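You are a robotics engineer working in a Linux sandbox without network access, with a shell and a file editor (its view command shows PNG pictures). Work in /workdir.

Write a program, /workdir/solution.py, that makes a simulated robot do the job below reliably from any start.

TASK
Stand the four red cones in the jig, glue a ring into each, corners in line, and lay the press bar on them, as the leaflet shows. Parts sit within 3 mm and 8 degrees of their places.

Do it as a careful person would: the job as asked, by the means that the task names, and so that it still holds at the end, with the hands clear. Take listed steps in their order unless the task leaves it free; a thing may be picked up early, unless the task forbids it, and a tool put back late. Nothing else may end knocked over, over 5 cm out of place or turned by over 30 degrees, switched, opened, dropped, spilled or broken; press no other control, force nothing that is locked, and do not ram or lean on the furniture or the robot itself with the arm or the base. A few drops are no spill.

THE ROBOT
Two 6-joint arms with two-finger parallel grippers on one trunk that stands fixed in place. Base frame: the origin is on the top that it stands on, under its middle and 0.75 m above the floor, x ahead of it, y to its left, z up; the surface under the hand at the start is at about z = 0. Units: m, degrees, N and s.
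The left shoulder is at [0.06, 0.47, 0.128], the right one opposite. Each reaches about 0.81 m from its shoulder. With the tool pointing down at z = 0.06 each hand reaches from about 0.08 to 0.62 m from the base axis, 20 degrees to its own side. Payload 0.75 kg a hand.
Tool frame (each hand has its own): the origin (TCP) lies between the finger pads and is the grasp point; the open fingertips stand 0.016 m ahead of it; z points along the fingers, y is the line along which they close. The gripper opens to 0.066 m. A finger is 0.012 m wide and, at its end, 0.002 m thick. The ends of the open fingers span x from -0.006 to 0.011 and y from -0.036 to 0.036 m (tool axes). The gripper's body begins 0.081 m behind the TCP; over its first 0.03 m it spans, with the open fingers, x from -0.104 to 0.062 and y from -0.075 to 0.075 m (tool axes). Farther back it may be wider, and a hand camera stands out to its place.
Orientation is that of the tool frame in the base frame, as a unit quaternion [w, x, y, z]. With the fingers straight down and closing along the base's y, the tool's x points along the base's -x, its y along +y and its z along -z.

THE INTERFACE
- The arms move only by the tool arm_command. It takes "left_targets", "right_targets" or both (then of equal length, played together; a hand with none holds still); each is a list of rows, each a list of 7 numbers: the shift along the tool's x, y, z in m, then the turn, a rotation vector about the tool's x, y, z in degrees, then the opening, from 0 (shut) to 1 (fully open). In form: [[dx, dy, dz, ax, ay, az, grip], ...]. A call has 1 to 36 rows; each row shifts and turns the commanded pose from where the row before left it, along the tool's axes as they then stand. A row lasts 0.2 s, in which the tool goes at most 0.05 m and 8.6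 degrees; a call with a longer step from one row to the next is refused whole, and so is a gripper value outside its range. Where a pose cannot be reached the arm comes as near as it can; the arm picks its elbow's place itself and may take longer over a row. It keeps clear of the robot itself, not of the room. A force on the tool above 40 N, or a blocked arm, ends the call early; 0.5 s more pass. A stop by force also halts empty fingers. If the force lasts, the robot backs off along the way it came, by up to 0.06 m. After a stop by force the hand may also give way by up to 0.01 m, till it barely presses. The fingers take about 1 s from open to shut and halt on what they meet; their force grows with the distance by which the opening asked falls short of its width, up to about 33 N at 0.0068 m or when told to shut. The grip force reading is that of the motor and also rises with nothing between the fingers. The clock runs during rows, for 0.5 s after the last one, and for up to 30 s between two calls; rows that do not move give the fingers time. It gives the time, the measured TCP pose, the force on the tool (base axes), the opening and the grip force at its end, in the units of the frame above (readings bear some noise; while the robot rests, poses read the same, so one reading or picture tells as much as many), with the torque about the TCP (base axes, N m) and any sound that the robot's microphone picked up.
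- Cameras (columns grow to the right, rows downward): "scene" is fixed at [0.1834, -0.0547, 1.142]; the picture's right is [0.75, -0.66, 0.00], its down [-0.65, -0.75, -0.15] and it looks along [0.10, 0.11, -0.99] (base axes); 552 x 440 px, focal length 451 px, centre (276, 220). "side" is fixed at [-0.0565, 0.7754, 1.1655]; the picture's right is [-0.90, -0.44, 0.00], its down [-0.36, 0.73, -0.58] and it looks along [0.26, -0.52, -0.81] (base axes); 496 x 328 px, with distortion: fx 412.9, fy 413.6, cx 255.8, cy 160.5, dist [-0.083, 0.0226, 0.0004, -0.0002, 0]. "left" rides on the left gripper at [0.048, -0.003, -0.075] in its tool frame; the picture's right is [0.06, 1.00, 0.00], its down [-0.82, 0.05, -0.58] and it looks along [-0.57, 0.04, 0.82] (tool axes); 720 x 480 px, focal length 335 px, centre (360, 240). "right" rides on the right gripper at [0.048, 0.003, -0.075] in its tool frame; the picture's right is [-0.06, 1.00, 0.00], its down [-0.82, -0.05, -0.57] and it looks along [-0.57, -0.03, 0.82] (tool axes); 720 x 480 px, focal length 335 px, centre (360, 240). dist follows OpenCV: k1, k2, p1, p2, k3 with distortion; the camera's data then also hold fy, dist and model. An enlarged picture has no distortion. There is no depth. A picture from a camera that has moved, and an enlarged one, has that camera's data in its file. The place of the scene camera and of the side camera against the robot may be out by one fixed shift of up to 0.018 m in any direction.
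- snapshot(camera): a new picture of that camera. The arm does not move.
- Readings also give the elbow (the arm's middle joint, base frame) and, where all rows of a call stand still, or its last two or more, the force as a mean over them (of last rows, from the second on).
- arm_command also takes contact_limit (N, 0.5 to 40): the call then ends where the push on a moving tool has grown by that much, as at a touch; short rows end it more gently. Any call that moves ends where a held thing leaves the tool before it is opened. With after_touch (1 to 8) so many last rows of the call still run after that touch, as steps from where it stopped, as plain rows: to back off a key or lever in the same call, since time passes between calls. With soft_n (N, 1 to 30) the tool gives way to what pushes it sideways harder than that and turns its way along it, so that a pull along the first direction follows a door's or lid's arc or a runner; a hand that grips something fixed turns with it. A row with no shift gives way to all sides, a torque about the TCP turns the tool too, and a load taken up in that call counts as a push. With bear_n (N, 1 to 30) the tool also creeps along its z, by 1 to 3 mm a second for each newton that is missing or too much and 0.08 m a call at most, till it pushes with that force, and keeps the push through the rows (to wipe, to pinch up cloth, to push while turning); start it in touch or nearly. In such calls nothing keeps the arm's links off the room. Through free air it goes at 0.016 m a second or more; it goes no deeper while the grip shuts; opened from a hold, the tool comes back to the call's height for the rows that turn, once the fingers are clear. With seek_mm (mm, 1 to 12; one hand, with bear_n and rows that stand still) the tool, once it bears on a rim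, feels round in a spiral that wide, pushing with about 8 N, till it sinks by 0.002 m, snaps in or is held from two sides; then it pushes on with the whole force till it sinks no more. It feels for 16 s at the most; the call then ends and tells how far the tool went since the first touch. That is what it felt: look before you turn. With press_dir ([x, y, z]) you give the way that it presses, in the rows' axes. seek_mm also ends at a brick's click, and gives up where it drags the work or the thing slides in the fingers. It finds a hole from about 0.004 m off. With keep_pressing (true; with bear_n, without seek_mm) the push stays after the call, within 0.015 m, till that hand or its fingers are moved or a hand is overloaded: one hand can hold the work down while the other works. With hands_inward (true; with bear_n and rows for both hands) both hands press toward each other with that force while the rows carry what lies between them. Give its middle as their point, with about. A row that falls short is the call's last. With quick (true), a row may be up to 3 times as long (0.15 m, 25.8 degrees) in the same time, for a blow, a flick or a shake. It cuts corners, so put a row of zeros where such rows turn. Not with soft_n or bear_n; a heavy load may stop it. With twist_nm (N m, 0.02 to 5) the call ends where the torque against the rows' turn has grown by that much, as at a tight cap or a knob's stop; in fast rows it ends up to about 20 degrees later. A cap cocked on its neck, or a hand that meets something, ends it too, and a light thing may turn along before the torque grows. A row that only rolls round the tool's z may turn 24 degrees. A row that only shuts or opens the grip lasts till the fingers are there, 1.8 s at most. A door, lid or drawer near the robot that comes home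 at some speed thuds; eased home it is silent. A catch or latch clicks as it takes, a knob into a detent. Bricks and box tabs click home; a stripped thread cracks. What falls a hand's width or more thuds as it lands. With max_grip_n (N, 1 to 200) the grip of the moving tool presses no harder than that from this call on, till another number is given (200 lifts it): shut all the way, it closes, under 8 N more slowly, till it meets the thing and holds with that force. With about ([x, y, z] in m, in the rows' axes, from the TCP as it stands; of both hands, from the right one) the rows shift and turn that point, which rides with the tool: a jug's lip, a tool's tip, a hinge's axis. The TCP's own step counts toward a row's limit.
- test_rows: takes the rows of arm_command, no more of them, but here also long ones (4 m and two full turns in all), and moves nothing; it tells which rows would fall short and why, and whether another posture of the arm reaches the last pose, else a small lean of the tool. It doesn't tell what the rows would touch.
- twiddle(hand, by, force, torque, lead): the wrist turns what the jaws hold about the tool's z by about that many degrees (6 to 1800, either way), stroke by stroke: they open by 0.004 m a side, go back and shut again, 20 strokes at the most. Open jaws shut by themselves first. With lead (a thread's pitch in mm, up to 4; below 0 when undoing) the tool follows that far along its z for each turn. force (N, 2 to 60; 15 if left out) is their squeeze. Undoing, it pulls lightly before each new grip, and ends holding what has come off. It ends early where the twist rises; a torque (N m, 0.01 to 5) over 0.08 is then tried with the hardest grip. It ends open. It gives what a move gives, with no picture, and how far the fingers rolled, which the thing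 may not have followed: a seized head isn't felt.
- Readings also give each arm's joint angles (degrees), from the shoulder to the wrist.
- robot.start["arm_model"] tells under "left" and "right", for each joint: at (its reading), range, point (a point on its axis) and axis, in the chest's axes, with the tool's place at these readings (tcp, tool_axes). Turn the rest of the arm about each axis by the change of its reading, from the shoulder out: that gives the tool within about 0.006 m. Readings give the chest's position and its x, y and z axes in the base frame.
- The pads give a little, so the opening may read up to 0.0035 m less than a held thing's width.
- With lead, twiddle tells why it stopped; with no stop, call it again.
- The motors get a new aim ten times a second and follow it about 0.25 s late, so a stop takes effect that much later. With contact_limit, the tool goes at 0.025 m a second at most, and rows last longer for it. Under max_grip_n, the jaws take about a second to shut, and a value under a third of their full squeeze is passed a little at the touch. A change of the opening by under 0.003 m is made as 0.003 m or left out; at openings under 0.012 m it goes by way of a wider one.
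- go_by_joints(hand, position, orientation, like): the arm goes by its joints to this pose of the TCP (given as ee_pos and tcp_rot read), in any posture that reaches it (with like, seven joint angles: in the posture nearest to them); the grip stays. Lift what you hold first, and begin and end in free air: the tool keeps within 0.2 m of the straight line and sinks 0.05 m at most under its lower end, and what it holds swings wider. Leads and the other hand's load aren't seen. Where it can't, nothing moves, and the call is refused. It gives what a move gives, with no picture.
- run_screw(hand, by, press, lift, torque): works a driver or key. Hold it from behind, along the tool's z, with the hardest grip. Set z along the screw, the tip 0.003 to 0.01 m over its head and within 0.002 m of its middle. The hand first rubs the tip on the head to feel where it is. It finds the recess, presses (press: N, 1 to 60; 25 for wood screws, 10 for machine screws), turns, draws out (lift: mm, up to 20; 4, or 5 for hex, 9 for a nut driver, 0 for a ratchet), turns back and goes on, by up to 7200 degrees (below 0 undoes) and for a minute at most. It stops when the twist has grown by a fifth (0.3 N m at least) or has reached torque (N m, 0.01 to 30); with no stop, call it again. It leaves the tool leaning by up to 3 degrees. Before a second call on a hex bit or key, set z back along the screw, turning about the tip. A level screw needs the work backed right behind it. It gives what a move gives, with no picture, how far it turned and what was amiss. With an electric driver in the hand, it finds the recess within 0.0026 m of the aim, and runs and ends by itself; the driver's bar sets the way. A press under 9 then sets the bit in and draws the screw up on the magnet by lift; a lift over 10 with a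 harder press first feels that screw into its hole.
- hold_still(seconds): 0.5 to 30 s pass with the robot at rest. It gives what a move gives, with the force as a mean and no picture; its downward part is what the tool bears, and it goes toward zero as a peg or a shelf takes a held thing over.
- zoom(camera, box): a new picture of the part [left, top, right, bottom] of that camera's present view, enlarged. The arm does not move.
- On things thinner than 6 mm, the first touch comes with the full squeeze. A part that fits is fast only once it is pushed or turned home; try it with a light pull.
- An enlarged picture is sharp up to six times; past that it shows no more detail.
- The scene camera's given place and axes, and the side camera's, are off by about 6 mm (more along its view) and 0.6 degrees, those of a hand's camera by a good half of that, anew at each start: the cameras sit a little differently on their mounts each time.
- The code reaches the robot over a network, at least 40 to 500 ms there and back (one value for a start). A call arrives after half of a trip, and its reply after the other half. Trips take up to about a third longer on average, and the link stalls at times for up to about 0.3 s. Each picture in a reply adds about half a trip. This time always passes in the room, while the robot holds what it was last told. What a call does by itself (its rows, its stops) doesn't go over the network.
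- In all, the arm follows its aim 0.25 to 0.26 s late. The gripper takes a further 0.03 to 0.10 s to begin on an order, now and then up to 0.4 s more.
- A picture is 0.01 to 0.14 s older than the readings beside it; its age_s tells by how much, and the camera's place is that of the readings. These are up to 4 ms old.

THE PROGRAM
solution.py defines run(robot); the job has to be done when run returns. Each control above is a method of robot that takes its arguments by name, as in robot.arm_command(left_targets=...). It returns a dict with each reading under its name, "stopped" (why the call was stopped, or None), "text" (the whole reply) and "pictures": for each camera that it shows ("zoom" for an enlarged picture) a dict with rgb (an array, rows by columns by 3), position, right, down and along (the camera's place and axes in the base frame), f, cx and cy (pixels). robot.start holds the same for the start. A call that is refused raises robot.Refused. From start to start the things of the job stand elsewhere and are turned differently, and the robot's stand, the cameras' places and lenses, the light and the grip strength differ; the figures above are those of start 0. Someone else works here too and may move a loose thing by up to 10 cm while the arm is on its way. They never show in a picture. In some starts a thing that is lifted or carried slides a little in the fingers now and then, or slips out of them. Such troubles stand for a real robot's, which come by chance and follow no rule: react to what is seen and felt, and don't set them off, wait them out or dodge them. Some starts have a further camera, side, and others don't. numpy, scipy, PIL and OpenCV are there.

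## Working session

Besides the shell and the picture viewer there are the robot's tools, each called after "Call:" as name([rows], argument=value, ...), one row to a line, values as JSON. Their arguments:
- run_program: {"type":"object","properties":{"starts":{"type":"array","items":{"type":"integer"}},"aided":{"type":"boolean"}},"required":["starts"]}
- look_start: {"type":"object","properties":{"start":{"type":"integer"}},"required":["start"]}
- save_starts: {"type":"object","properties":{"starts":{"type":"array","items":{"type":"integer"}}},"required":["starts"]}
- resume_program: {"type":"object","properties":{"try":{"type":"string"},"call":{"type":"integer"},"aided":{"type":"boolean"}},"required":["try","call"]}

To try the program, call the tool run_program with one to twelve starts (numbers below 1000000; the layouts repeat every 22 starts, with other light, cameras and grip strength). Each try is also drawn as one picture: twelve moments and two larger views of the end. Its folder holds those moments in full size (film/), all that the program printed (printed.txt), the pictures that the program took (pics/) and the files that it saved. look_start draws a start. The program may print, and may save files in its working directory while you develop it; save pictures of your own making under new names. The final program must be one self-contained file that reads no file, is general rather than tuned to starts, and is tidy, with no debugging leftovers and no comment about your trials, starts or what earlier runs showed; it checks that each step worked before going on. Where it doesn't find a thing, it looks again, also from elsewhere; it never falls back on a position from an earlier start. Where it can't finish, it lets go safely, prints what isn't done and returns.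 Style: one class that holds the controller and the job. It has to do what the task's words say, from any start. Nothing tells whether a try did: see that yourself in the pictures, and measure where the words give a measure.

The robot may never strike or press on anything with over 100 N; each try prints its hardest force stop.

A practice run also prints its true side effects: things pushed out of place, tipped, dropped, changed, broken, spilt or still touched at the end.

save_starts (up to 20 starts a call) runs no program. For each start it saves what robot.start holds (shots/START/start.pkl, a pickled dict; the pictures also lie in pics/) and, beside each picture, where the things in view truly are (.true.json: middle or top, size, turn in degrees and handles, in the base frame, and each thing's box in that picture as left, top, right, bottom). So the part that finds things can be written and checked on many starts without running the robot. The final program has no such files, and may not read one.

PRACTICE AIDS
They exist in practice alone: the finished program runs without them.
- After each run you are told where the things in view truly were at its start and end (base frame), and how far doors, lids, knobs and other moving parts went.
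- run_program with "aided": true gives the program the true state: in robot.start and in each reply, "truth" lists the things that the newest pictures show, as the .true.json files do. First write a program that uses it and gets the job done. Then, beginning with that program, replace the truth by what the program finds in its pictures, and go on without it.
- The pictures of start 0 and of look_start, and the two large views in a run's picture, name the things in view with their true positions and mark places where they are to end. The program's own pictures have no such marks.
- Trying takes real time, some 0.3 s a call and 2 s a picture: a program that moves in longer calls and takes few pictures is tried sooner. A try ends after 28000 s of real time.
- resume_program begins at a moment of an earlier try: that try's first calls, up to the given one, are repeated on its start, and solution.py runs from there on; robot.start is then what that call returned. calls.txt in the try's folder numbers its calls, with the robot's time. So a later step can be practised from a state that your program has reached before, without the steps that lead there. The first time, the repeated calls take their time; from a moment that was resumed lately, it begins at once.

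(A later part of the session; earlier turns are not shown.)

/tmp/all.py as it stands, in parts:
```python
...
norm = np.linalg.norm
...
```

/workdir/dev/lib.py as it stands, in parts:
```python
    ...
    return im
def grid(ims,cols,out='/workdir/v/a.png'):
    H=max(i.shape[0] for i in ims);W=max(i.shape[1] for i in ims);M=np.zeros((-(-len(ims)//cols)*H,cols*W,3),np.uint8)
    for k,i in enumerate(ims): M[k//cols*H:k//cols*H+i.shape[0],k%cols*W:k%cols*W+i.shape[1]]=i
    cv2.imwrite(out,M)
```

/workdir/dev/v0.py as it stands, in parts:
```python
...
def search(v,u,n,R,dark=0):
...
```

Call:
run_program(starts=[1,8,10,11,13,14,16,17], aided=true)

```text
start 1: the program ran to its end; ended at 366 s after 312 calls; force stops 0; side effects: none; picture: runs/038_start1/film.png
truly, at the start (base frame, m): red cone middle [0.27, 0.234, 0.018], turned 95.0 degrees; cream ring middle [0.316, -0.388, 0.008], turned -51.0 degrees; red cone middle [0.27, 0.346, 0.018], turned 86.0 degrees; cream ring middle [0.214, -0.401, 0.008], turned 120.0 degrees; red cone middle [0.4, 0.236, 0.018], turned 84.0 degrees; cream ring middle [0.147, -0.124, 0.008], turned 174.0 degrees; red cone middle [0.4, 0.344, 0.018], turned 93.0 degrees; cream ring middle [0.514, -0.376, 0.008], turned -126.0 degrees; press bar middle [0.41, -0.066, 0.024], turned -95.0 degrees; gel glue bottle middle [0.389, -0.347, 0.054], turned -95.0 degrees; brown roof middle [0.323, 0.706, 0.05], turned -60.0 degrees; grey battlement middle [0.228, 0.725, 0.029], turned -90.0 degrees
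truly, at the end (base frame, m): red cone middle [0.283, 0.07, 0.067], turned 90.0 degrees; cream ring middle [0.316, -0.388, 0.008], turned -51.0 degrees; red cone middle [0.283, -0.03, 0.067], turned -30.0 degrees; cream ring middle [0.214, -0.401, 0.008], turned 120.0 degrees; red cone middle [0.283, -0.13, 0.067], turned -31.0 degrees; cream ring middle [0.147, -0.124, 0.008], turned 174.0 degrees; red cone middle [0.283, -0.23, 0.067], turned 30.0 degrees; cream ring middle [0.514, -0.376, 0.008], turned -126.0 degrees; press bar middle [0.41, -0.066, 0.024], turned -95.0 degrees; gel glue bottle middle [0.44, -0.282, 0.01], turned -16.0 degrees; brown roof middle [0.323, 0.706, 0.05], turned -60.0 degrees; grey battlement middle [0.228, 0.725, 0.029], turned -90.0 degrees
Traceback (most recent call last):
  File "solution.py", line 1667, in run
    try: main(job)
         ~~~~^^^^^
  File "solution.py", line 1736, in main
    attempt(job, glue, job, [(k, spots, drag)]); attempt(job, ring, job, k)
    ~~~~~~~^^^^^^^^^^^^^^^^^^^^^^^^^^^^^^^^^^^^
  File "solution.py", line 1694, in attempt
    raise RuntimeError('gave up')
RuntimeError: gave up

start 8: the program ran to its end; ended at 874 s after 550 calls; force stops 0; side effects: none; picture: runs/038_start8/film.png
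truly, at the start (base frame, m): red cone middle [0.27, 0.284, 0.018], turned 95.0 degrees; cream ring middle [0.05, -0.282, 0.008], turned 156.0 degrees; red cone middle [0.27, 0.396, 0.018], turned 86.0 degrees; cream ring middle [0.186, -0.378, 0.008], turned 74.0 degrees; red cone middle [0.4, 0.286, 0.018], turned 84.0 degrees; cream ring middle [0.083, -0.131, 0.008], turned 151.0 degrees; red cone middle [0.4, 0.394, 0.018], turned 93.0 degrees; cream ring middle [0.522, -0.343, 0.008], turned 0.0 degrees; press bar middle [0.409, -0.02, 0.024], turned -99.0 degrees; gel glue bottle middle [0.364, -0.342, 0.054], turned -78.0 degrees; brown roof middle [0.323, 0.756, 0.05], turned -60.0 degrees
truly, at the end (base frame, m): red cone middle [0.283, 0.12, 0.067], turned 90.0 degrees; cream ring middle [0.283, -0.08, 0.109], turned 30.0 degrees; red cone middle [0.283, 0.02, 0.067], turned -30.0 degrees; cream ring middle [0.283, -0.18, 0.109], turned 90.0 degrees; red cone middle [0.283, -0.08, 0.067], turned -30.0 degrees; cream ring middle [0.282, 0.02, 0.109], turned 151.0 degrees; red cone middle [0.283, -0.18, 0.067], turned -30.0 degrees; cream ring middle [0.283, 0.12, 0.109], turned 30.0 degrees; press bar middle [0.409, -0.02, 0.024], turned -99.0 degrees; gel glue bottle middle [0.362, -0.337, 0.054], turned -94.0 degrees; leaflet middle [0.614, -0.005, 0.133], turned -85.0 degrees

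start 10: the program ran to its end; ended at 771 s after 514 calls; force stops 0; side effects: jig ring is still touched; picture: runs/038_start10/film.png
truly, at the start (base frame, m): red cone middle [0.27, 0.284, 0.018], turned 95.0 degrees; cream ring middle [0.171, -0.193, 0.008], turned 38.0 degrees; red cone middle [0.27, 0.396, 0.018], turned 86.0 degrees; cream ring middle [0.167, -0.361, 0.008], turned 169.0 degrees; red cone middle [0.4, 0.286, 0.018], turned 84.0 degrees; cream ring middle [0.265, -0.348, 0.008], turned 116.0 degrees; red cone middle [0.4, 0.394, 0.018], turned 93.0 degrees; cream ring middle [0.2, -0.513, 0.008], turned -111.0 degrees; press bar middle [0.385, -0.014, 0.024], turned -91.0 degrees; gel glue bottle middle [0.404, -0.346, 0.054], turned -104.0 degrees; brown roof middle [0.323, 0.756, 0.05], turned -60.0 degrees; grey battlement middle [0.228, 0.775, 0.029], turned -90.0 degrees
truly, at the end (base frame, m): red cone middle [0.283, 0.12, 0.067], turned 90.0 degrees; cream ring middle [0.283, 0.02, 0.109], turned 90.0 degrees; red cone middle [0.283, 0.02, 0.067], turned -30.0 degrees; cream ring middle [0.283, -0.08, 0.109], turned 30.0 degrees; red cone middle [0.283, -0.08, 0.067], turned -30.0 degrees; cream ring middle [0.283, 0.12, 0.109], turned 90.0 degrees; red cone middle [0.28, -0.18, 0.127], turned 29.0 degrees; cream ring middle [0.281, -0.18, 0.169], turned -31.0 degrees; press bar middle [0.385, -0.014, 0.024], turned -91.0 degrees; gel glue bottle middle [0.406, -0.338, 0.054], turned -103.0 degrees; leaflet middle [0.579, -0.087, 0.133], turned -89.0 degrees

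start 11: the program ran to its end; ended at 620 s after 387 calls; force stops 0; side effects: none; picture: runs/038_start11/film.png
truly, at the start (base frame, m): red cone middle [0.27, 0.284, 0.018], turned 95.0 degrees; cream ring middle [0.175, 0.004, 0.008], turned -75.0 degrees; red cone middle [0.27, 0.396, 0.018], turned 86.0 degrees; cream ring middle [0.283, -0.444, 0.008], turned 128.0 degrees; red cone middle [0.4, 0.286, 0.018], turned 84.0 degrees; cream ring middle [0.434, -0.365, 0.008], turned 8.0 degrees; red cone middle [0.4, 0.394, 0.018], turned 93.0 degrees; cream ring middle [0.228, -0.336, 0.008], turned 105.0 degrees; press bar middle [0.398, -0.008, 0.024], turned -96.0 degrees; gel glue bottle middle [0.356, -0.274, 0.054], turned -108.0 degrees
truly, at the end (base frame, m): red cone middle [0.283, 0.12, 0.067], turned 91.0 degrees; cream ring middle [0.283, 0.12, 0.109], turned -29.0 degrees; red cone middle [0.283, -0.08, 0.067], turned -30.0 degrees; cream ring middle [0.283, -0.08, 0.109], turned -150.0 degrees; red cone middle [0.283, 0.02, 0.067], turned -30.0 degrees; cream ring middle [0.283, 0.02, 0.109], turned 89.0 degrees; red cone middle [0.283, -0.18, 0.067], turned 29.0 degrees; cream ring middle [0.228, -0.336, 0.008], turned 105.0 degrees; press bar middle [0.398, -0.008, 0.024], turned -96.0 degrees; gel glue bottle middle [0.433, -0.332, 0.01], turned -74.0 degrees; leaflet middle [0.594, 0.008, 0.133], turned -89.0 degrees
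Traceback (most recent call last):
  File "solution.py", line 1667, in run
    try: main(job)
         ~~~~^^^^^
  File "solution.py", line 1736, in main
    attempt(job, glue, job, [(k, spots, drag)]); attempt(job, ring, job, k)
    ~~~~~~~^^^^^^^^^^^^^^^^^^^^^^^^^^^^^^^^^^^^
  File "solution.py", line 1694, in attempt
    raise RuntimeError('gave up')
RuntimeError: gave up

start 13: the program ran to its end; ended at 744 s after 521 calls; force stops 0; side effects: none; picture: runs/038_start13/film.png
truly, at the start (base frame, m): red cone middle [0.27, 0.234, 0.018], turned 95.0 degrees; cream ring middle [0.182, -0.126, 0.008], turned -28.0 degrees; red cone middle [0.27, 0.346, 0.018], turned 86.0 degrees; cream ring middle [0.244, -0.487, 0.008], turned 3.0 degrees; red cone middle [0.4, 0.236, 0.018], turned 84.0 degrees; cream ring middle [0.161, -0.285, 0.008], turned 155.0 degrees; red cone middle [0.4, 0.344, 0.018], turned 93.0 degrees; cream ring middle [0.314, -0.377, 0.008], turned -70.0 degrees; press bar middle [0.437, -0.079, 0.024], turned -88.0 degrees; gel glue bottle middle [0.409, -0.396, 0.054], turned -80.0 degrees; brown roof middle [0.323, 0.706, 0.05], turned -60.0 degrees; grey battlement middle [0.228, 0.725, 0.029], turned -90.0 degrees
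truly, at the end (base frame, m): red cone middle [0.283, 0.07, 0.067], turned 90.0 degrees; cream ring middle [0.283, -0.23, 0.109], turned -92.0 degrees; red cone middle [0.283, -0.03, 0.067], turned -30.0 degrees; cream ring middle [0.283, -0.03, 0.109], turned 90.0 degrees; red cone middle [0.283, -0.13, 0.067], turned -30.0 degrees; cream ring middle [0.282, -0.13, 0.109], turned 91.0 degrees; red cone middle [0.283, -0.23, 0.067], turned 30.0 degrees; cream ring middle [0.283, 0.07, 0.109], turned -30.0 degrees; press bar middle [0.437, -0.079, 0.024], turned -88.0 degrees; gel glue bottle middle [0.41, -0.385, 0.054], turned -84.0 degrees; leaflet middle [0.591, -0.144, 0.133], turned -89.0 degrees; brown roof middle [0.323, 0.706, 0.05], turned -60.0 degrees; grey battlement middle [0.228, 0.725, 0.029], turned -90.0 degrees

start 14: the program ran to its end; ended at 738 s after 505 calls; force stops 0; side effects: jig ring is still touched; picture: runs/038_start14/film.png
truly, at the start (base frame, m): red cone middle [0.22, 0.234, 0.018], turned 95.0 degrees; cream ring middle [0.134, -0.154, 0.008], turned 19.0 degrees; red cone middle [0.22, 0.346, 0.018], turned 86.0 degrees; cream ring middle [0.298, -0.474, 0.008], turned -156.0 degrees; red cone middle [0.35, 0.236, 0.018], turned 84.0 degrees; cream ring middle [0.4, -0.43, 0.008], turned 87.0 degrees; red cone middle [0.35, 0.344, 0.018], turned 93.0 degrees; cream ring middle [0.296, -0.349, 0.008], turned 35.0 degrees; press bar middle [0.333, -0.058, 0.024], turned -89.0 degrees; brown roof middle [0.273, 0.706, 0.05], turned -60.0 degrees; gel glue bottle middle [0.405, -0.304, 0.054], turned -96.0 degrees; grey battlement middle [0.178, 0.725, 0.029], turned -90.0 degrees; brown roof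 middle [0.273, 0.818, 0.05], turned -60.0 degrees
truly, at the end (base frame, m): red cone middle [0.233, 0.07, 0.067], turned 90.0 degrees; cream ring middle [0.233, -0.229, 0.168], turned -89.0 degrees; red cone middle [0.233, -0.13, 0.067], turned -30.0 degrees; cream ring middle [0.233, -0.03, 0.109], turned -90.0 degrees; red cone middle [0.233, -0.03, 0.067], turned -30.0 degrees; cream ring middle [0.294, 0.462, 0.386], turned -152.0 degrees; red cone middle [0.232, -0.23, 0.127], turned 31.0 degrees; cream ring middle [0.233, -0.13, 0.109], turned 151.0 degrees; press bar middle [0.333, -0.058, 0.024], turned -89.0 degrees; gel glue bottle middle [0.404, -0.298, 0.054], turned -98.0 degrees; leaflet middle [0.557, -0.138, 0.133], turned -92.0 degrees; brown roof middle [0.273, 0.706, 0.05], turned -60.0 degrees

start 16: the program ran to its end; ended at 675 s after 488 calls; force stops 0; side effects: jig ring is still touched; picture: runs/038_start16/film.png
truly, at the start (base frame, m): red cone middle [0.27, 0.284, 0.018], turned 95.0 degrees; cream ring middle [0.27, -0.391, 0.008], turned -177.0 degrees; red cone middle [0.27, 0.396, 0.018], turned 86.0 degrees; cream ring middle [0.076, -0.324, 0.008], turned -23.0 degrees; red cone middle [0.4, 0.286, 0.018], turned 84.0 degrees; cream ring middle [0.426, -0.339, 0.008], turned -100.0 degrees; red cone middle [0.4, 0.394, 0.018], turned 93.0 degrees; cream ring middle [0.373, -0.535, 0.008], turned -29.0 degrees; press bar middle [0.403, -0.01, 0.024], turned 99.0 degrees; gel glue bottle middle [0.347, -0.366, 0.054], turned -127.0 degrees
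truly, at the end (base frame, m): red cone middle [0.283, 0.12, 0.067], turned 90.0 degrees; cream ring middle [0.283, -0.08, 0.109], turned -150.0 degrees; red cone middle [0.283, -0.08, 0.067], turned -30.0 degrees; cream ring middle [0.281, -0.179, 0.17], turned -30.0 degrees; red cone middle [0.283, 0.02, 0.067], turned -30.0 degrees; cream ring middle [0.283, 0.12, 0.109], turned -150.0 degrees; red cone middle [0.283, -0.18, 0.067], turned 30.0 degrees; cream ring middle [0.283, 0.02, 0.109], turned 89.0 degrees; press bar middle [0.403, -0.01, 0.024], turned 99.0 degrees; gel glue bottle middle [0.348, -0.366, 0.054], turned -107.0 degrees; leaflet middle [0.622, -0.065, 0.133], turned -92.0 degrees

start 17: the program ran to its end; ended at 767 s after 401 calls; force stops 0; side effects: none; picture: runs/038_start17/film.png
truly, at the start (base frame, m): red cone middle [0.27, 0.284, 0.018], turned 95.0 degrees; cream ring middle [0.321, -0.366, 0.008], turned -118.0 degrees; red cone middle [0.27, 0.396, 0.018], turned 86.0 degrees; cream ring middle [0.332, -0.507, 0.008], turned 37.0 degrees; red cone middle [0.4, 0.286, 0.018], turned 84.0 degrees; cream ring middle [0.532, -0.336, 0.008], turned -104.0 degrees; red cone middle [0.4, 0.394, 0.018], turned 93.0 degrees; cream ring middle [0.165, -0.218, 0.008], turned -7.0 degrees; press bar middle [0.4, -0.009, 0.024], turned -91.0 degrees; gel glue bottle middle [0.44, -0.28, 0.054], turned -89.0 degrees; brown roof middle [0.323, 0.756, 0.05], turned -60.0 degrees; grey battlement middle [0.228, 0.775, 0.029], turned -90.0 degrees
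truly, at the end (base frame, m): red cone middle [0.283, 0.12, 0.067], turned 90.0 degrees; cream ring middle [0.283, 0.12, 0.109], turned -150.0 degrees; red cone middle [0.283, 0.02, 0.067], turned -29.0 degrees; cream ring middle [0.363, 0.476, 0.008], turned -13.0 degrees; red cone middle [0.283, -0.08, 0.067], turned -30.0 degrees; cream ring middle [0.283, -0.18, 0.109], turned -91.0 degrees; red cone middle [0.283, -0.18, 0.067], turned -30.0 degrees; cream ring middle [0.283, -0.08, 0.109], turned 30.0 degrees; press bar middle [0.4, -0.009, 0.024], turned -91.0 degrees; gel glue bottle middle [0.439, -0.275, 0.054], turned -85.0 degrees; leaflet middle [0.606, -0.062, 0.133], turned -93.0 degrees
```

```bash
cd /workdir; for s in 1 8 10 11 13 14 16 17; do echo == $s; ./lg 038_start$s 260 | grep -e "^GLUE" -e "TROUBLE [^i]" -e STOP -e "!! lift" | cut -c1-200; python3 - <<EOF
import re,ast
for l in open('runs/038_start$s/log.txt'):
    if l.startswith('TRUTH'):
        L=ast.literal_eval(l[l.index('['):]); print('   ',l[:22],'cone max z',max(x[2] for x in L if x[0]=='cone'),'ring z',[x[2] for x in L if x[0]=='ring'])
EOF
done
```

```text
== 1
 STOP stopped in row 18 (right hand): the held thing left the tool; the commanded pose is now the measured one | time_s: 231.2 / left_ee_pos: [0.2852, 0.4652, 0.3888] / left_tcp_rot: [0.091, 0.018, 0.
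[149 231s] !! TROUBLE the right arm was stopped: stopped in row 18 (right hand): the held thing left the tool; the commanded pose is now the measured one
[205 281s] !! TROUBLE found no bottle
[257 324s] !! TROUBLE found no bottle
[312 366s] !! TROUBLE found no bottle
== 8
GLUE 3 [0, 60, 120, 180, 240, 300] ages 59..90 seen [60, 120, 150, 180, 240] pic 209
GLUE 2 [90, 210, 330] ages 59..73 seen [90, 180, 210, 330] pic 286
GLUE 1 [30, 90, 150, 210, 270, 330] ages 63..92 seen [30, 90, 150, 210, 270, 330] pic 374
[447 693s] !! TROUBLE the ring 3 is not where it should be
GLUE 0 [120, 180, 240] ages 68..78 seen [120, 180, 240] pic 450
    TRUTH up 3 w 0.0036 77 cone max z 0.067 ring z [0.109, 0.109, 0.109, 0.126]
    TRUTH up 2 w 0.0016 80 cone max z 0.067 ring z [0.109, 0.109, 0.126, 0.109]
    TRUTH up 1 w 0.026 844 cone max z 0.067 ring z [0.109, 0.11, 0.109, 0.109]
    TRUTH up 0 w 0.0024 86 cone max z 0.067 ring z [0.126, 0.109, 0.109, 0.109]
== 10
GLUE 3 [90, 150, 210, 270] drag ages 49..57 seen [90, 180, 210, 240, 270] pic 189
GLUE 2 [30, 90, 150, 210, 270, 330, 29.9] drag ages 56..72 seen [0, 30, 60, 90, 120, 150, 180, 210, 240, 270, 300, 330] pic 259
GLUE 1 [60, 120, 180, 240, 300] ages 55..78 seen [60, 120, 180, 210, 240, 300] pic 352
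GLUE 0 [120, 180] ages 51..54 seen [120, 180] pic 415
    TRUTH up 3 w 0.0281 68 cone max z 0.067 ring z [0.109, 0.109, 0.109, 0.109]
    TRUTH up 2 w 0.0042 70 cone max z 0.083 ring z [0.109, 0.109, 0.124, 0.109]
    TRUTH up 1 w 0.0038 74 cone max z 0.084 ring z [0.109, 0.126, 0.109, 0.109]
    TRUTH up 0 w 0.0004 76 cone max z 0.088 ring z [0.129, 0.109, 0.109, 0.109]
== 11
 STOP stopped in row 4 (right hand): the held thing left the tool; the commanded pose is now the measured one | time_s: 191.1 / left_ee_pos: [0.2805, 0.4764, 0.381] / left_tcp_rot: [0.051, 0.002, 0.99
[126 191s] !! TROUBLE the right arm was stopped: stopped in row 4 (right hand): the held thing left the tool; the commanded pose is now the measured one
GLUE 3 [60, 120, 240, 300] ages 66..83 seen [60, 120, 240] pic 195
GLUE 2 [60, 180, 300] ages 50..62 seen [60, 180, 300] pic 268
GLUE 1 [120, 300] ages 53..60 seen [120, 300] pic 332
 STOP stopped in row 24 (right hand): the held thing left the tool; the commanded pose is now the measured one | time_s: 574.0 / left_ee_pos: [0.2791, 0.4779, 0.3786] / left_tcp_rot: [0.049, -0.007, 0
[369 574s] !! TROUBLE the right arm was stopped: stopped in row 24 (right hand): the held thing left the tool; the commanded pose is now the measured one
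[377 589s] !! TROUBLE the bottle is not where it should be
[382 604s] !! TROUBLE the bottle is not where it should be
[387 620s] !! TROUBLE the bottle is not where it should be
== 13
GLUE 3 [120, 180, 240] ages 49..60 seen [120, 150, 180, 240] pic 195
GLUE 2 [30, 90, 150, 210, 270, 330] ages 51..73 seen [30, 90, 150, 210, 270, 330] pic 278
GLUE 1 [90, 210, 330] ages 53..62 seen [90, 210, 330] pic 350
GLUE 0 [0, 60, 120, 180, 240, 300] ages 56..75 seen [0, 60, 120, 180, 240, 300] pic 431
!! lift 2 the left arm can't reach there
    TRUTH up 3 w 0.027 680 cone max z 0.067 ring z [0.109, 0.109, 0.109, 0.109]
    TRUTH up 1 w 0.0047 71 cone max z 0.082 ring z [0.109, 0.123, 0.109, 0.109]
    TRUTH up 0 w 0.0037 73 cone max z 0.082 ring z [0.124, 0.109, 0.109, 0.109]
== 14
GLUE 3 [120, 180] ages 52..56 seen [180] pic 185
GLUE 2 [60, 120, 180, 240, 300] ages 44..63 seen [120, 180, 240] pic 271
GLUE 1 [30, 90, 150, 210, 270, 330, 29.9] drag ages 51..64 seen [30, 60, 90, 120, 150, 180, 210, 240, 270, 300] pic 346
GLUE 0 [90, 150, 210, 270] drag ages 54..61 seen [60, 90, 120, 150, 180, 210, 240, 270] pic 405
    TRUTH up 3 w 0.0 652.0 cone max z 0.067 ring z [0.109, 0.109, 0.109, 0.128]
    TRUTH up 2 w 0.0009 67 cone max z 0.067 ring z [0.109, 0.109, 0.109, 0.121]
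    TRUTH up 1 w 0.0044 71 cone max z 0.081 ring z [0.109, 0.123, 0.109, 0.386]
    TRUTH up 0 w 0.0007 73 cone max z 0.087 ring z [0.128, 0.109, 0.109, 0.386]
== 16
[246 330s] !! TROUBLE the right arm can't reach there
GLUE 3 [0, 60, 120, 180, 240, 300] ages 44..68 seen [60, 90, 120, 150, 180, 240] pic 321
GLUE 2 [0, 60, 120, 180, 240, 300] ages 165..196 seen [180, 240] pic 346
GLUE 1 [0, 60, 120, 180, 240, 300] ages 238..267 seen [0, 120, 150, 180, 240] pic 373
GLUE 0 [0, 60, 120, 180, 240, 300] ages 301..326 seen [0, 30, 60, 120, 180, 240, 270, 300, 330] pic 395
    TRUTH up 3 w 0.0014 59 cone max z 0.085 ring z [0.109, 0.109, 0.109, 0.127]
    TRUTH up 2 w 0.004 616 cone max z 0.067 ring z [0.109, 0.109, 0.124, 0.109]
    TRUTH up 1 w 0.0029 64 cone max z 0.067 ring z [0.109, 0.125, 0.109, 0.109]
    TRUTH up 0 w 0.0 670.3 cone max z 0.067 ring z [0.131, 0.109, 0.109, 0.109]
== 17
GLUE 3 [30, 90, 150, 210, 270, 330, 29.9] drag ages 71..90 seen [30, 120, 150, 180, 210, 240, 270] pic 230
GLUE 2 [30, 90, 150, 210, 270, 330, 29.9] drag ages 150..167 seen [150, 180, 210, 240, 270] pic 256
GLUE 1 [30, 90, 150, 210, 270, 330, 29.9] drag ages 224..241 seen [90, 120, 150, 180, 210, 240, 270] pic 282
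GLUE 0 [30, 90, 150, 210, 270, 330, 29.9] drag ages 296..314 seen [0, 30, 120, 150, 180, 210, 240, 270, 300, 330] pic 310
    TRUTH up 3 w 0.0008 66 cone max z 0.067 ring z [0.109, 0.109, 0.109, 0.129]
    TRUTH up 2 w 0.0 691.6 cone max z 0.067 ring z [0.109, 0.109, 0.13, 0.109]
    TRUTH up 1 w 0.0046 73 cone max z 0.068 ring z [0.109, 0.121, 0.109, 0.03]
    TRUTH up 0 w 0.0019 76 cone max z 0.067 ring z [0.125, 0.109, 0.109, 0.008]
```

```bash
cd /workdir && cat > dev/ages.py <<'EOF'
import re,sys
for r in sys.argv[1:]:
    dabs={};rel=[];last=None;ring=False;k=None
    print('==',r)
    for l in open(f'runs/{r}/log.txt'):
        m=re.match(r'\[(\d+) (\d+)s\]',l); t=int(m[2]) if m else None
        if ' dabs ' in l: k=int(re.search(r' s(\d)',l)[1])
        if ' AT bottle' in l:
            v=[float(x) for x in re.search(r'AT bottle \[([^\]]*)\]',l)[1].split()]
            if abs(v[0])<40 and -10<v[2]<-1: dabs.setdefault(k,[]).append((t,round(v[2],1)))
        if ' AT ring' in l: ring=True
        if ring and ' grip ' in l and '0.066' in l: last=t; ring=False
        if l.startswith('GLUE'):
            s=int(l.split()[1]); print(l[:60].strip(),'|',[(last-t,z) for t,z in dabs.get(s,[])])
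EOF
python3 dev/ages.py 038_start{8,10,13,14,16}; python3 - <<'EOF'
import re,cv2,numpy as np
ims=[]
for s in (8,10,13,14,16,17):
    for l in open(f'/workdir/runs/038_start{s}/log.txt'):
        if l.startswith('GLUE'):
            n=int(l.split()[-1]); i=cv2.imread(f'/workdir/runs/038_start{s}/o{n:03d}_scene.jpg')
            r=(i[...,2].astype(int)-i[...,1]>35).astype(np.uint8); 
            h,w=r.shape; c=i[h//2-100:h//2+100,w//2-100:w//2+100].copy()
            cv2.putText(c,f'{s}/{l.split()[1]}',(3,14),0,.5,(0,255,255),1); ims.append(c)
cv2.imwrite('/workdir/v/a.png',np.vstack([np.hstack(ims[k:k+8]) for k in (0,8,16)]))
EOF
```

```text
== 038_start8
GLUE 3 [0, 60, 120, 180, 240, 300]  ages 59..90 seen [60, 12 | [(93, -2.3), (92, -4.6), (87, -1.1), (86, -3.4), (84, -1.7), (79, -2.5), (73, -2.9), (66, -3.5), (61, -2.1)]
GLUE 2 [90, 210, 330]  ages 59..73 seen [90, 180, 210, 330] | [(76, -1.9), (75, -5.5), (68, -1.5), (67, -3.6), (62, -3.7)]
GLUE 1 [30, 90, 150, 210, 270, 330]  ages 63..92 seen [30, 9 | [(94, -2.9), (88, -1.6), (87, -3.6), (82, -3.2), (77, -2.7), (71, -2.9), (66, -1.7), (65, -4.2)]
GLUE 0 [120, 180, 240]  ages 68..78 seen [120, 180, 240] pic | [(81, -1.8), (80, -3.9), (75, -3.0), (70, -3.5)]
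== 038_start10
GLUE 3 [90, 150, 210, 270] drag ages 49..57 seen [90, 180, 2 | [(59, -2.0), (58, -3.9), (54, -4.6), (50, -2.9)]
GLUE 2 [30, 90, 150, 210, 270, 330, 29.9] drag ages 56..72 s | [(74, -1.7), (73, -7.1), (70, -6.7), (63, -3.1), (58, -7.1)]
GLUE 1 [60, 120, 180, 240, 300]  ages 55..78 seen [60, 120, | [(81, -2.2), (80, -3.8), (75, -2.1), (74, -3.8), (68, -1.1), (67, -1.6), (62, -3.5), (57, -3.0)]
GLUE 0 [120, 180]  ages 51..54 seen [120, 180] pic 415 | [(56, -2.9), (52, -3.1)]
== 038_start13
GLUE 3 [120, 180, 240]  ages 49..60 seen [120, 150, 180, 240 | [(64, -1.2), (63, -2.0), (58, -1.1), (57, -4.5), (52, -1.4), (52, -4.2)]
GLUE 2 [30, 90, 150, 210, 270, 330]  ages 51..73 seen [30, 9 | [(75, -4.2), (71, -3.4), (67, -1.3), (66, -4.1), (61, -1.7), (60, -4.0), (56, -2.8), (53, -4.2)]
GLUE 1 [90, 210, 330]  ages 53..62 seen [90, 210, 330] pic 3 | [(63, -3.4), (59, -3.3), (56, -2.1), (55, -4.9)]
GLUE 0 [0, 60, 120, 180, 240, 300]  ages 56..75 seen [0, 60, | [(77, -4.2), (73, -3.6), (70, -4.3), (66, -3.2), (62, -4.9), (58, -2.7)]
== 038_start14
GLUE 3 [120, 180]  ages 52..56 seen [180] pic 185 | [(58, -3.5), (54, -1.4), (53, -3.7)]
GLUE 2 [60, 120, 180, 240, 300]  ages 44..63 seen [120, 180, | [(67, -2.1), (66, -6.2), (62, -2.0), (61, -3.9), (57, -2.3), (57, -4.7), (52, -3.4), (47, -2.2), (47, -4.1)]
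GLUE 1 [30, 90, 150, 210, 270, 330, 29.9] drag ages 51..64 s | [(66, -4.7), (62, -6.0), (57, -2.7), (53, -8.8)]
GLUE 0 [90, 150, 210, 270] drag ages 54..61 seen [60, 90, 12 | [(63, -4.2), (59, -6.1), (57, -4.0)]
== 038_start16
GLUE 3 [0, 60, 120, 180, 240, 300]  ages 44..68 seen [60, 90 | [(70, -3.1), (67, -2.7), (65, -1.1), (61, -4.9), (56, -4.0), (51, -3.6), (46, -3.9)]
GLUE 2 [0, 60, 120, 180, 240, 300]  ages 165..196 seen [180, | [(198, -3.6), (192, -1.4), (191, -4.6), (185, -2.4), (179, -3.0), (173, -2.5)]
GLUE 1 [0, 60, 120, 180, 240, 300]  ages 238..267 seen [0, 1 | [(269, -3.5), (264, -2.3), (263, -4.6), (258, -1.8), (252, -1.2), (251, -3.7), (246, -2.5), (241, -3.1), (240, -4.7)]
GLUE 0 [0, 60, 120, 180, 240, 300]  ages 301..326 seen [0, 3 | [(328, -3.9), (324, -3.0), (320, -2.4), (319, -3.3), (314, -2.3), (313, -2.4), (308, -2.5), (305, -3.8), (304, -3.4)]
```

View /workdir/v/a.png

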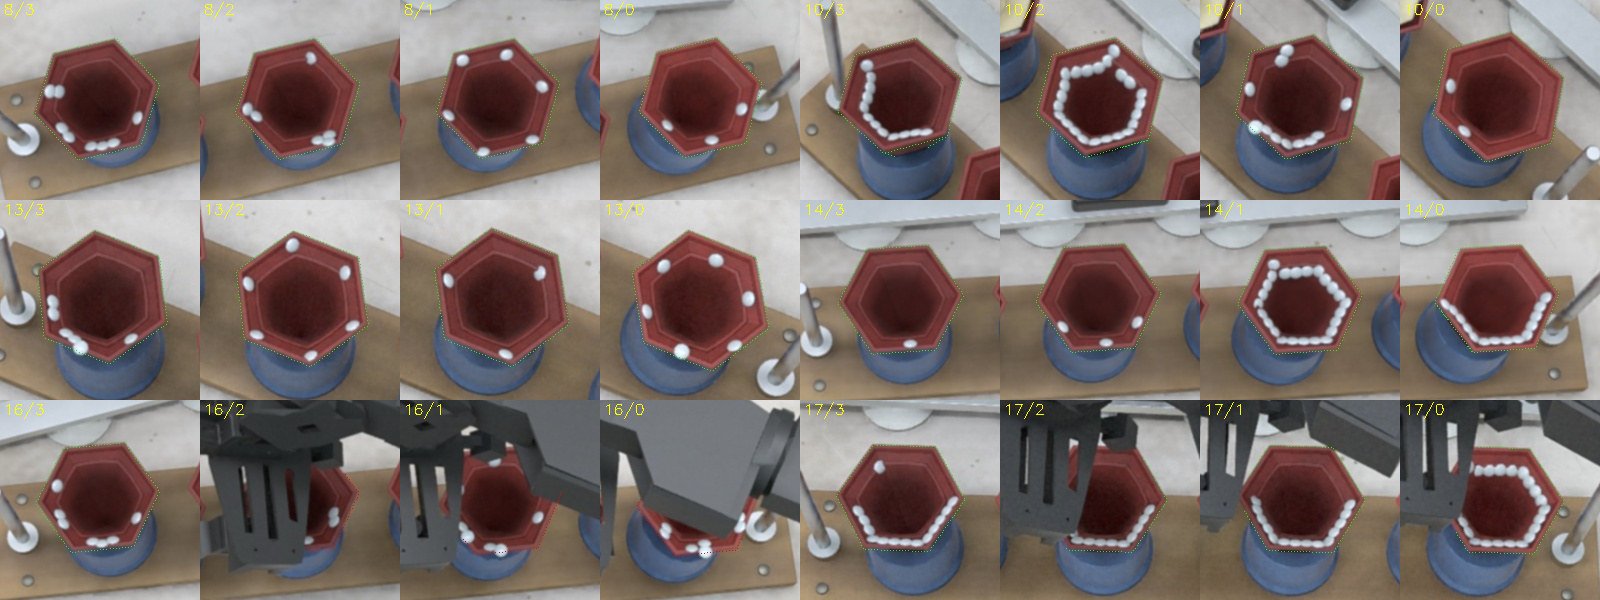

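```bash
cd /workdir && ./lg 038_start8 110 | awk '/^GLUE 3/{c=1} c' | awk '/== put_back/{d=1} d' | awk '/^GLUE 2/{exit} {print}' | grep -v -e offsets -e route | sed -e 's/ sh .*//' -e 's/ q \[.*dq/ dq/' -e 's/ e \[.*//' | awk '{k=$1; if(k!=p) printf "\n%s", $0; else printf " | %s %s %s", $3,$4,$5; p=k}' | cut -c1-150; echo; for s in 1 11; do ./lg 038_start$s 200 | grep -B9 "STOP" | grep -v route | cut -c1-190; done; grep -h "bottle" runs/038_start11/log.txt | grep "fit right" | sed -e 's/.*\(\[[0-9]* [0-9]*s\]\).*local \(\[[^]]*\]\).*/\1 \2/' | grep -v fit | awk 'NR%4==0' | head -40
```

```text
[274 405s] == put_back ['right']
[276 420s] r dq [-92.1 -21.8 47.9 161.6 -6.2 -80.3]
[277 420s] fit right jig | fit right bottle
[278 420s] fit scene cone 1 | fit scene bottle
[279 425s] r dq [0.7 -0. 8.9 10.8 -12.2 -5.5] | AT bottle [78.87
[280 425s] fit right jig | fit right bottle
[281 425s] fit scene jig | fit scene cone | fit scene bottle
[282 428s] r dq [0.3 2.8 0.3 1.5 -0.7 -3.4] | AT bottle [79.12
[283 430s] grip right 0.066 {} 0.066 0.0
[284 432s] r dq [-11. -5.8 -0.5 -11.9 6.8 5.2]
[285 432s] fit right bottle
[286 432s] fit scene cone 4 | dots 2 [90, | == seat_ring [2] | == fetch ['ring', | == pick ['ring']
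[287 432s] fit scene jig | fit scene bar | MISS scene camera
[288 432s] fit scene ring 1 | MISS scene camera
[289 432s] fit scene ring 2 | MISS scene camera
[290 432s] fit scene ring 3 | MISS scene camera
[291 432s] fit scene bottle | grasp right ring
[292 442s] r dq [106.7 -16.4 -13.4 -68.7 -20.9 139.3]
[293 442s] fit right jig | fit right ring
[294 444s] r dq [-0.3 5.6 2.6 1.4 -9.9 -1.]
[295 444s] fit right ring 2
[296 446s] r dq [0.3 5.4 1. 0.7 -6.7 -0.5]
[297 447s] r dq [0.2 0.3 -0.4 0.3 0.4 -0.3]
[298 448s] r dq [0. -0.2 -0.2 0.2 -0. -0.2]
[299 448s] fit right ring 2
[300 450s] grip right 0 {'max_grip_n': 12} 0.0572 11.9
[301 452s] r dq [0. -4.1 -2.4 -0.3 6.5 0.4] | AT ring 2
[302 452s] fit right ring 2
[303 456s] r dq [-23.2 29.5 -66.1 5.5 38.3 -21.7]
[304 456s] MISS right camera cone 2 | fit right cone | fit right ring
[305 459s] r dq [0.2 -0.2 4.7 -1.1 -4.2 0.5] | AT ring 2
[306 460s] r dq [0.1 0.2 0.4 0.1 -0.5 0.1] | AT ring 2
[307 460s] fit right cone 2 | fit right cone | fit right ring
[308 462s] r dq [0. 0.7 1.5 0.3 -1.9 -0.2] | AT ring 2
[309 463s] r dq [-0.1 0. 0.1 -0.4 -0.3 0.2] | AT ring 2
[310 465s] grip right 0.066 {} 0.066 0.2
[311 467s] r dq [-0.8 -3.5 -4.5 -0.1 8. 0.2]
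[312 467s] fit right jig | fit right cone | MISS right camera | fit right ring | fit right ring | CHECKPOINT 312_seat_ring call

[144 215s] AT bottle [-14.56 24.35 5.05] rot [-161.11 -35.95 50.72] miss 0.8 F [0.5, -4.8, 0.8]
[145 216s] r q [83. 36. 81. -95. 58. -49.] dq [-0. 0.9 0.3 -0.7 0.1 1.6] e [-0. -0.19 -0.26 0.06 0.03 0.05] flip [0 0 1 -1 0 0] mm [0.2 0.5 3.5] w 20.3
[145 216s] AT bottle [-14.13 25.71 -0.9] rot [-160.5 -35.84 50.47] miss 3.9 F [0.9, 0.3, 3.2]
[146 217s] r q [83. 36. 82. -95. 58. -49.] dq [0. 0.2 0.3 -0.1 -0. -0.] e [-0.05 -0.02 0.06 -0.39 0.09 0.09] flip [0 0 0 0 0 0] mm [0.5 -0.1 1.] w 20.3
[146 217s] AT bottle [-13.47 24.68 -3.63] rot [-161.15 -35.92 50.28] miss 1.4 F [-0.1, 1.0, 2.7]
[147 219s] r q [83. 33. 80. -91. 58. -56.] dq [0. -3.4 -2.4 3.5 -0.4 -6.7] e [0.07 1. 0.1 0.52 -0.2 -0.04] flip [0 -1 -1 1 -1 -1] mm [-0.9 1.2 -12.7] w 20.3
[147 219s] AT bottle [-14.87 24.97 24.2] rot [-161.65 -35.62 51.83] miss 13.6 F [-0.5, 0.5, -4.0]
[147 219s] == put_back ['right']
 STOP stopped in row 18 (right hand): the held thing left the tool; the commanded pose is now the measured one | time_s: 231.2 / left_ee_pos: [0.2852, 0.4652, 0.3888] / left_tcp_rot: [0.091,
[118 182s] r q [-14. 23. 126. 67. 85. -151.] dq [-1.2 -3.4 4.7 2.9 -2.2 -2.1] e [-0.05 0.24 0. -0.04 -0.05 -0.42] flip [0 -1 0 0 0 0] mm [-0.2 -0.3 -1.4] w 65.9
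[119 182s] fit right jig sh 0.82 n 157 odd 0 d [-0. -0. -0. -0.1 -0.2 -0.3] local 
[119 182s] fit right bottle sh 0.73 n 98 odd 1 d [-0.1 0. 1.4 0.3 0.1 0.2] local truth err [8.16 -6.96 0.17] yaw -108.0 tilt 0 
[120 184s] r q [-7. 24. 127. 73. 81. -152.] dq [7.4 1.4 0.8 5.3 -3.6 -0.9] e [-0.3 -0.32 0.43 -0.13 0.04 -0.06] flip [1 1 0 0 0 0] mm [-1.6 -1.4 0.7] w 65.9
[121 184s] fit right bottle sh 0.71 n 117 odd 2 d [-0.1 -0.1 0.8 0.5 -0.4 0.6] local truth err [8.17 -6.87 0.17] yaw -108.0 tilt 0 
[122 186s] r q [-1. 26. 127. 77. 78. -153.] dq [5.8 1.7 -0.2 4.6 -2.6 -1.] e [0.08 0.03 -0.21 0.1 -0.14 0.1] flip [0 0 -1 0 0 0] mm [1.4 0.4 -0.] w 65.9
[123 186s] r q [-1. 26. 127. 77. 78. -153.] dq [-0.1 -0. 0.2 -0.1 0.1 -0.1] e [0.11 0.05 -0.09 0.14 -0.18 -0.07] flip [-1 0 1 -1 1 0] mm [0.8 0.6 -0.4] w 65.9
[124 186s] fit right bottle sh 0.71 n 140 odd 2 d [-0.2 -0.1 0.5 0.7 -0.5 0.4] local truth err [8.16 -6.73 0.17] yaw -108.0 tilt 0 
[125 190s] grip right 0 {'max_grip_n': 14} 0.0224 12.4
 STOP stopped in row 4 (right hand): the held thing left the tool; the commanded pose is now the measured one | time_s: 191.1 / left_ee_pos: [0.2805, 0.4764, 0.381] / left_tcp_rot: [0.051, 0
--
[363 562s] r q [5. 13. 145. 105. 59. -158.] dq [-0.2 -0.3 0.3 0.5 0.4 -0.1] e [-0.07 0.32 -0.12 0.55 0.2 -0.4] flip [-1 -1 1 0 1 0] mm [1.9 -0.3 -0.2] w 65.9
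[364 562s] r q [5. 13. 145. 105. 59. -158.] dq [0.1 -0.3 0.1 -0.5 -0.2 0.4] e [-0.08 -0.1 0.19 0.23 0.15 -0.32] flip [0 0 0 -1 -1 1] mm [-0.3 -0.4 0.6] w 65.9
[365 562s] fit right bottle sh 0.78 n 151 odd 1 d [0.1 -0.7 0.2 0.4 0.2 -0.7] local truth err [8.55 -2.71 0.74] yaw -106.0 tilt 0 
[366 566s] grip right 0 {'max_grip_n': 14} 0.0205 14.4
[367 567s] r q [5. 6. 145. 100. 57. -149.] dq [0. -7. -0.5 -4.5 -1.6 8.6] e [-0.11 0.09 0.36 0.61 0.12 -0.82] flip [0 0 -1 0 0 0] mm [-0.5 -0.7 -0.7] w 20.5
[367 567s] AT bottle [68.02 -91.61 22.06] rot [-0.94 0.19 70.04] miss 1.4 F [-0.7, -0.1, -4.4]
[368 567s] fit right bottle sh 0.73 n 121 odd 0 d [0.4 -0.1 0.2 0.3 -0.1 0.4] local [-0.1 -113. 0.9 44.5 -0.3 22.4] truth err [8.52 -3.39 0.42] yaw -106.0 tilt 0 
[368 567s] dabs r s0 c66 [120] az180 t25 h-0
 STOP stopped in row 24 (right hand): the held thing left the tool; the commanded pose is now the measured one | time_s: 574.0 / left_ee_pos: [0.2791, 0.4779, 0.3786] / left_tcp_rot: [0.049,
[153 230s] [  27.7 -103.7  -21.8   41.7   -1.2   16.4]
[171 257s] [  25.4 -104.9  -19.8   42.1   -1.3   17. ]
[234 358s] [  -1.3 -111.8    1.4   43.9   -0.5   18.9]
[251 385s] [  -2.5 -112.2    1.5   44.3   -0.8   18.9]
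[306 479s] [   7.5 -114.1   -4.6   50.4   -0.8   23.6]
[326 513s] [   4.  -122.7   -2.    47.2   -0.7   30.8]
```

View /workdir/runs/038_start11/film.png

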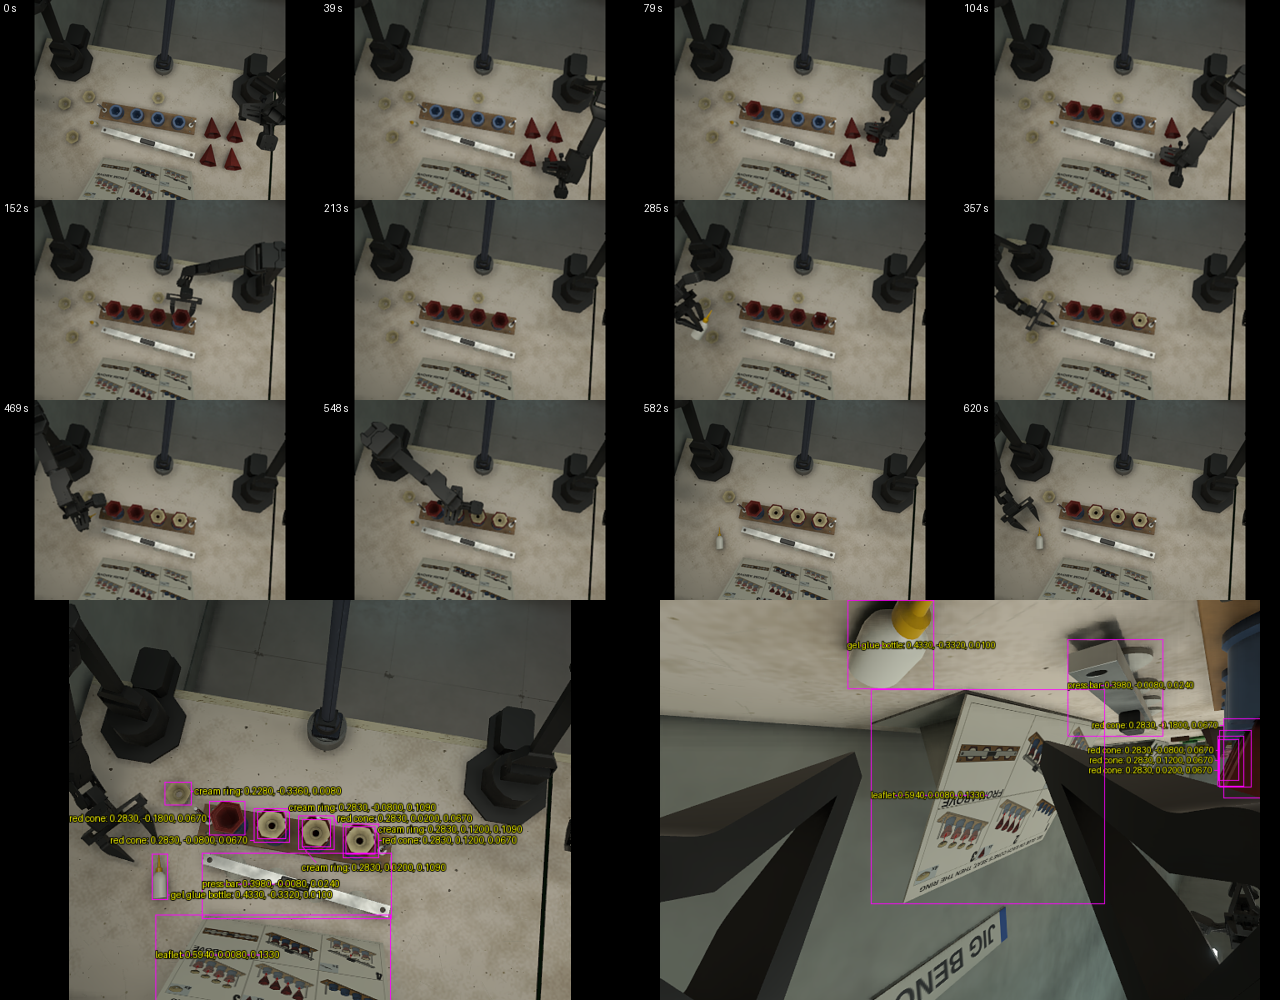

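```bash
cd /workdir && cat > dev/slides.py <<'EOF'
import re,sys,glob
import numpy as np
for r in sys.argv[1:]:
    held=None;out=[];tt={}
    for l in open(f'runs/{r}/log.txt'):
        m=re.match(r'\[(\d+) (\d+)s\]',l)
        if not m: continue
        t=int(m[2])
        if ' grip ' in l:
            if held and 'max_grip' not in l: tt[held[0]]=tt.get(held[0],0)+t-held[1]; held=None
            if 'max_grip' in l: held=['?',t]
        a=re.search(r' AT (\w+)',l)
        if a and held: held[0]=a[1]
        f=re.search(r'fit (\w+) +(\w+).* odd (\d+) d \[([^\]]*)\]',l)
        if f and held and f[2]==held[0] and f[1]!='scene':
            d=np.array(f[4].split(),float)
            if int(f[3])>20 or np.linalg.norm(d[3:])>5 or np.linalg.norm(d[:2])>5: out.append(f'{f[2]}@{t}(+{t-held[1]}) {np.linalg.norm(d[:3]):.0f}d {np.linalg.norm(d[3:]):.0f}mm')
        if 'STOP' in l: out.append('DROP')
    print(r,tt,out)
EOF
python3 dev/slides.py $(ls runs | grep -e ^024 -e ^038)
```

```text
024_start0 {'cone': 71, 'ring': 80, 'bar': 37} ['bottle@288(+76) 6d 1mm']
024_start12 {'cone': 113, 'bottle': 131, 'ring': 63, 'bar': 21} ['bottle@362(+76) 6d 2mm', 'bottle@385(+99) 11d 3mm']
024_start15 {'cone': 62, 'bottle': 140, 'ring': 66} ['bottle@232(+42) 7d 3mm', 'bottle@274(+84) 24d 2mm', 'bottle@278(+88) 15d 4mm']
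024_start3 {'cone': 67, 'bottle': 117, 'ring': 59} []
024_start6 {'cone': 69, 'bottle': 141, 'ring': 86} ['bottle@268(+29) 10d 2mm', 'bottle@370(+131) 6d 4mm']
024_start7 {'cone': 69, 'ring': 58} ['cone@131(+11) 1d 6mm', 'cone@131(+11) 1d 5mm', 'bottle@282(+70) 23d 5mm']
038_start1 {'cone': 69, 'bottle': 44} []
038_start10 {'cone': 72, 'bottle': 229, 'ring': 60} ['bottle@369(+52) 8d 6mm', 'bottle@448(+17) 5d 3mm', 'bottle@464(+33) 2d 7mm', 'bottle@470(+39) 7d 10mm']
038_start11 {'cone': 62, 'bottle': 218, 'ring': 42} ['bottle@196(+6) 5d 28mm', 'bottle@290(+62) 4d 5mm', 'bottle@404(+47) 10d 7mm', 'ring@435(+7) 3d 6mm', 'bottle@479(+20) 8d 4mm', 'bottle@508(+49) 9d 6mm']
038_start13 {'cone': 63, 'bottle': 248, 'ring': 58} ['cone@97(+11) 1d 5mm']
038_start14 {'cone': 68, 'bottle': 223, 'ring': 64} []
038_start16 {'cone': 63, 'bottle': 213, 'ring': 55} ['bottle@272(+75) 11d 4mm', 'bottle@298(+101) 16d 11mm']
038_start17 {'cone': 81, 'bottle': 176, 'ring': 79} []
038_start8 {'cone': 75, 'bottle': 275, 'ring': 64} ['bottle@420(+52) 13d 6mm']
```

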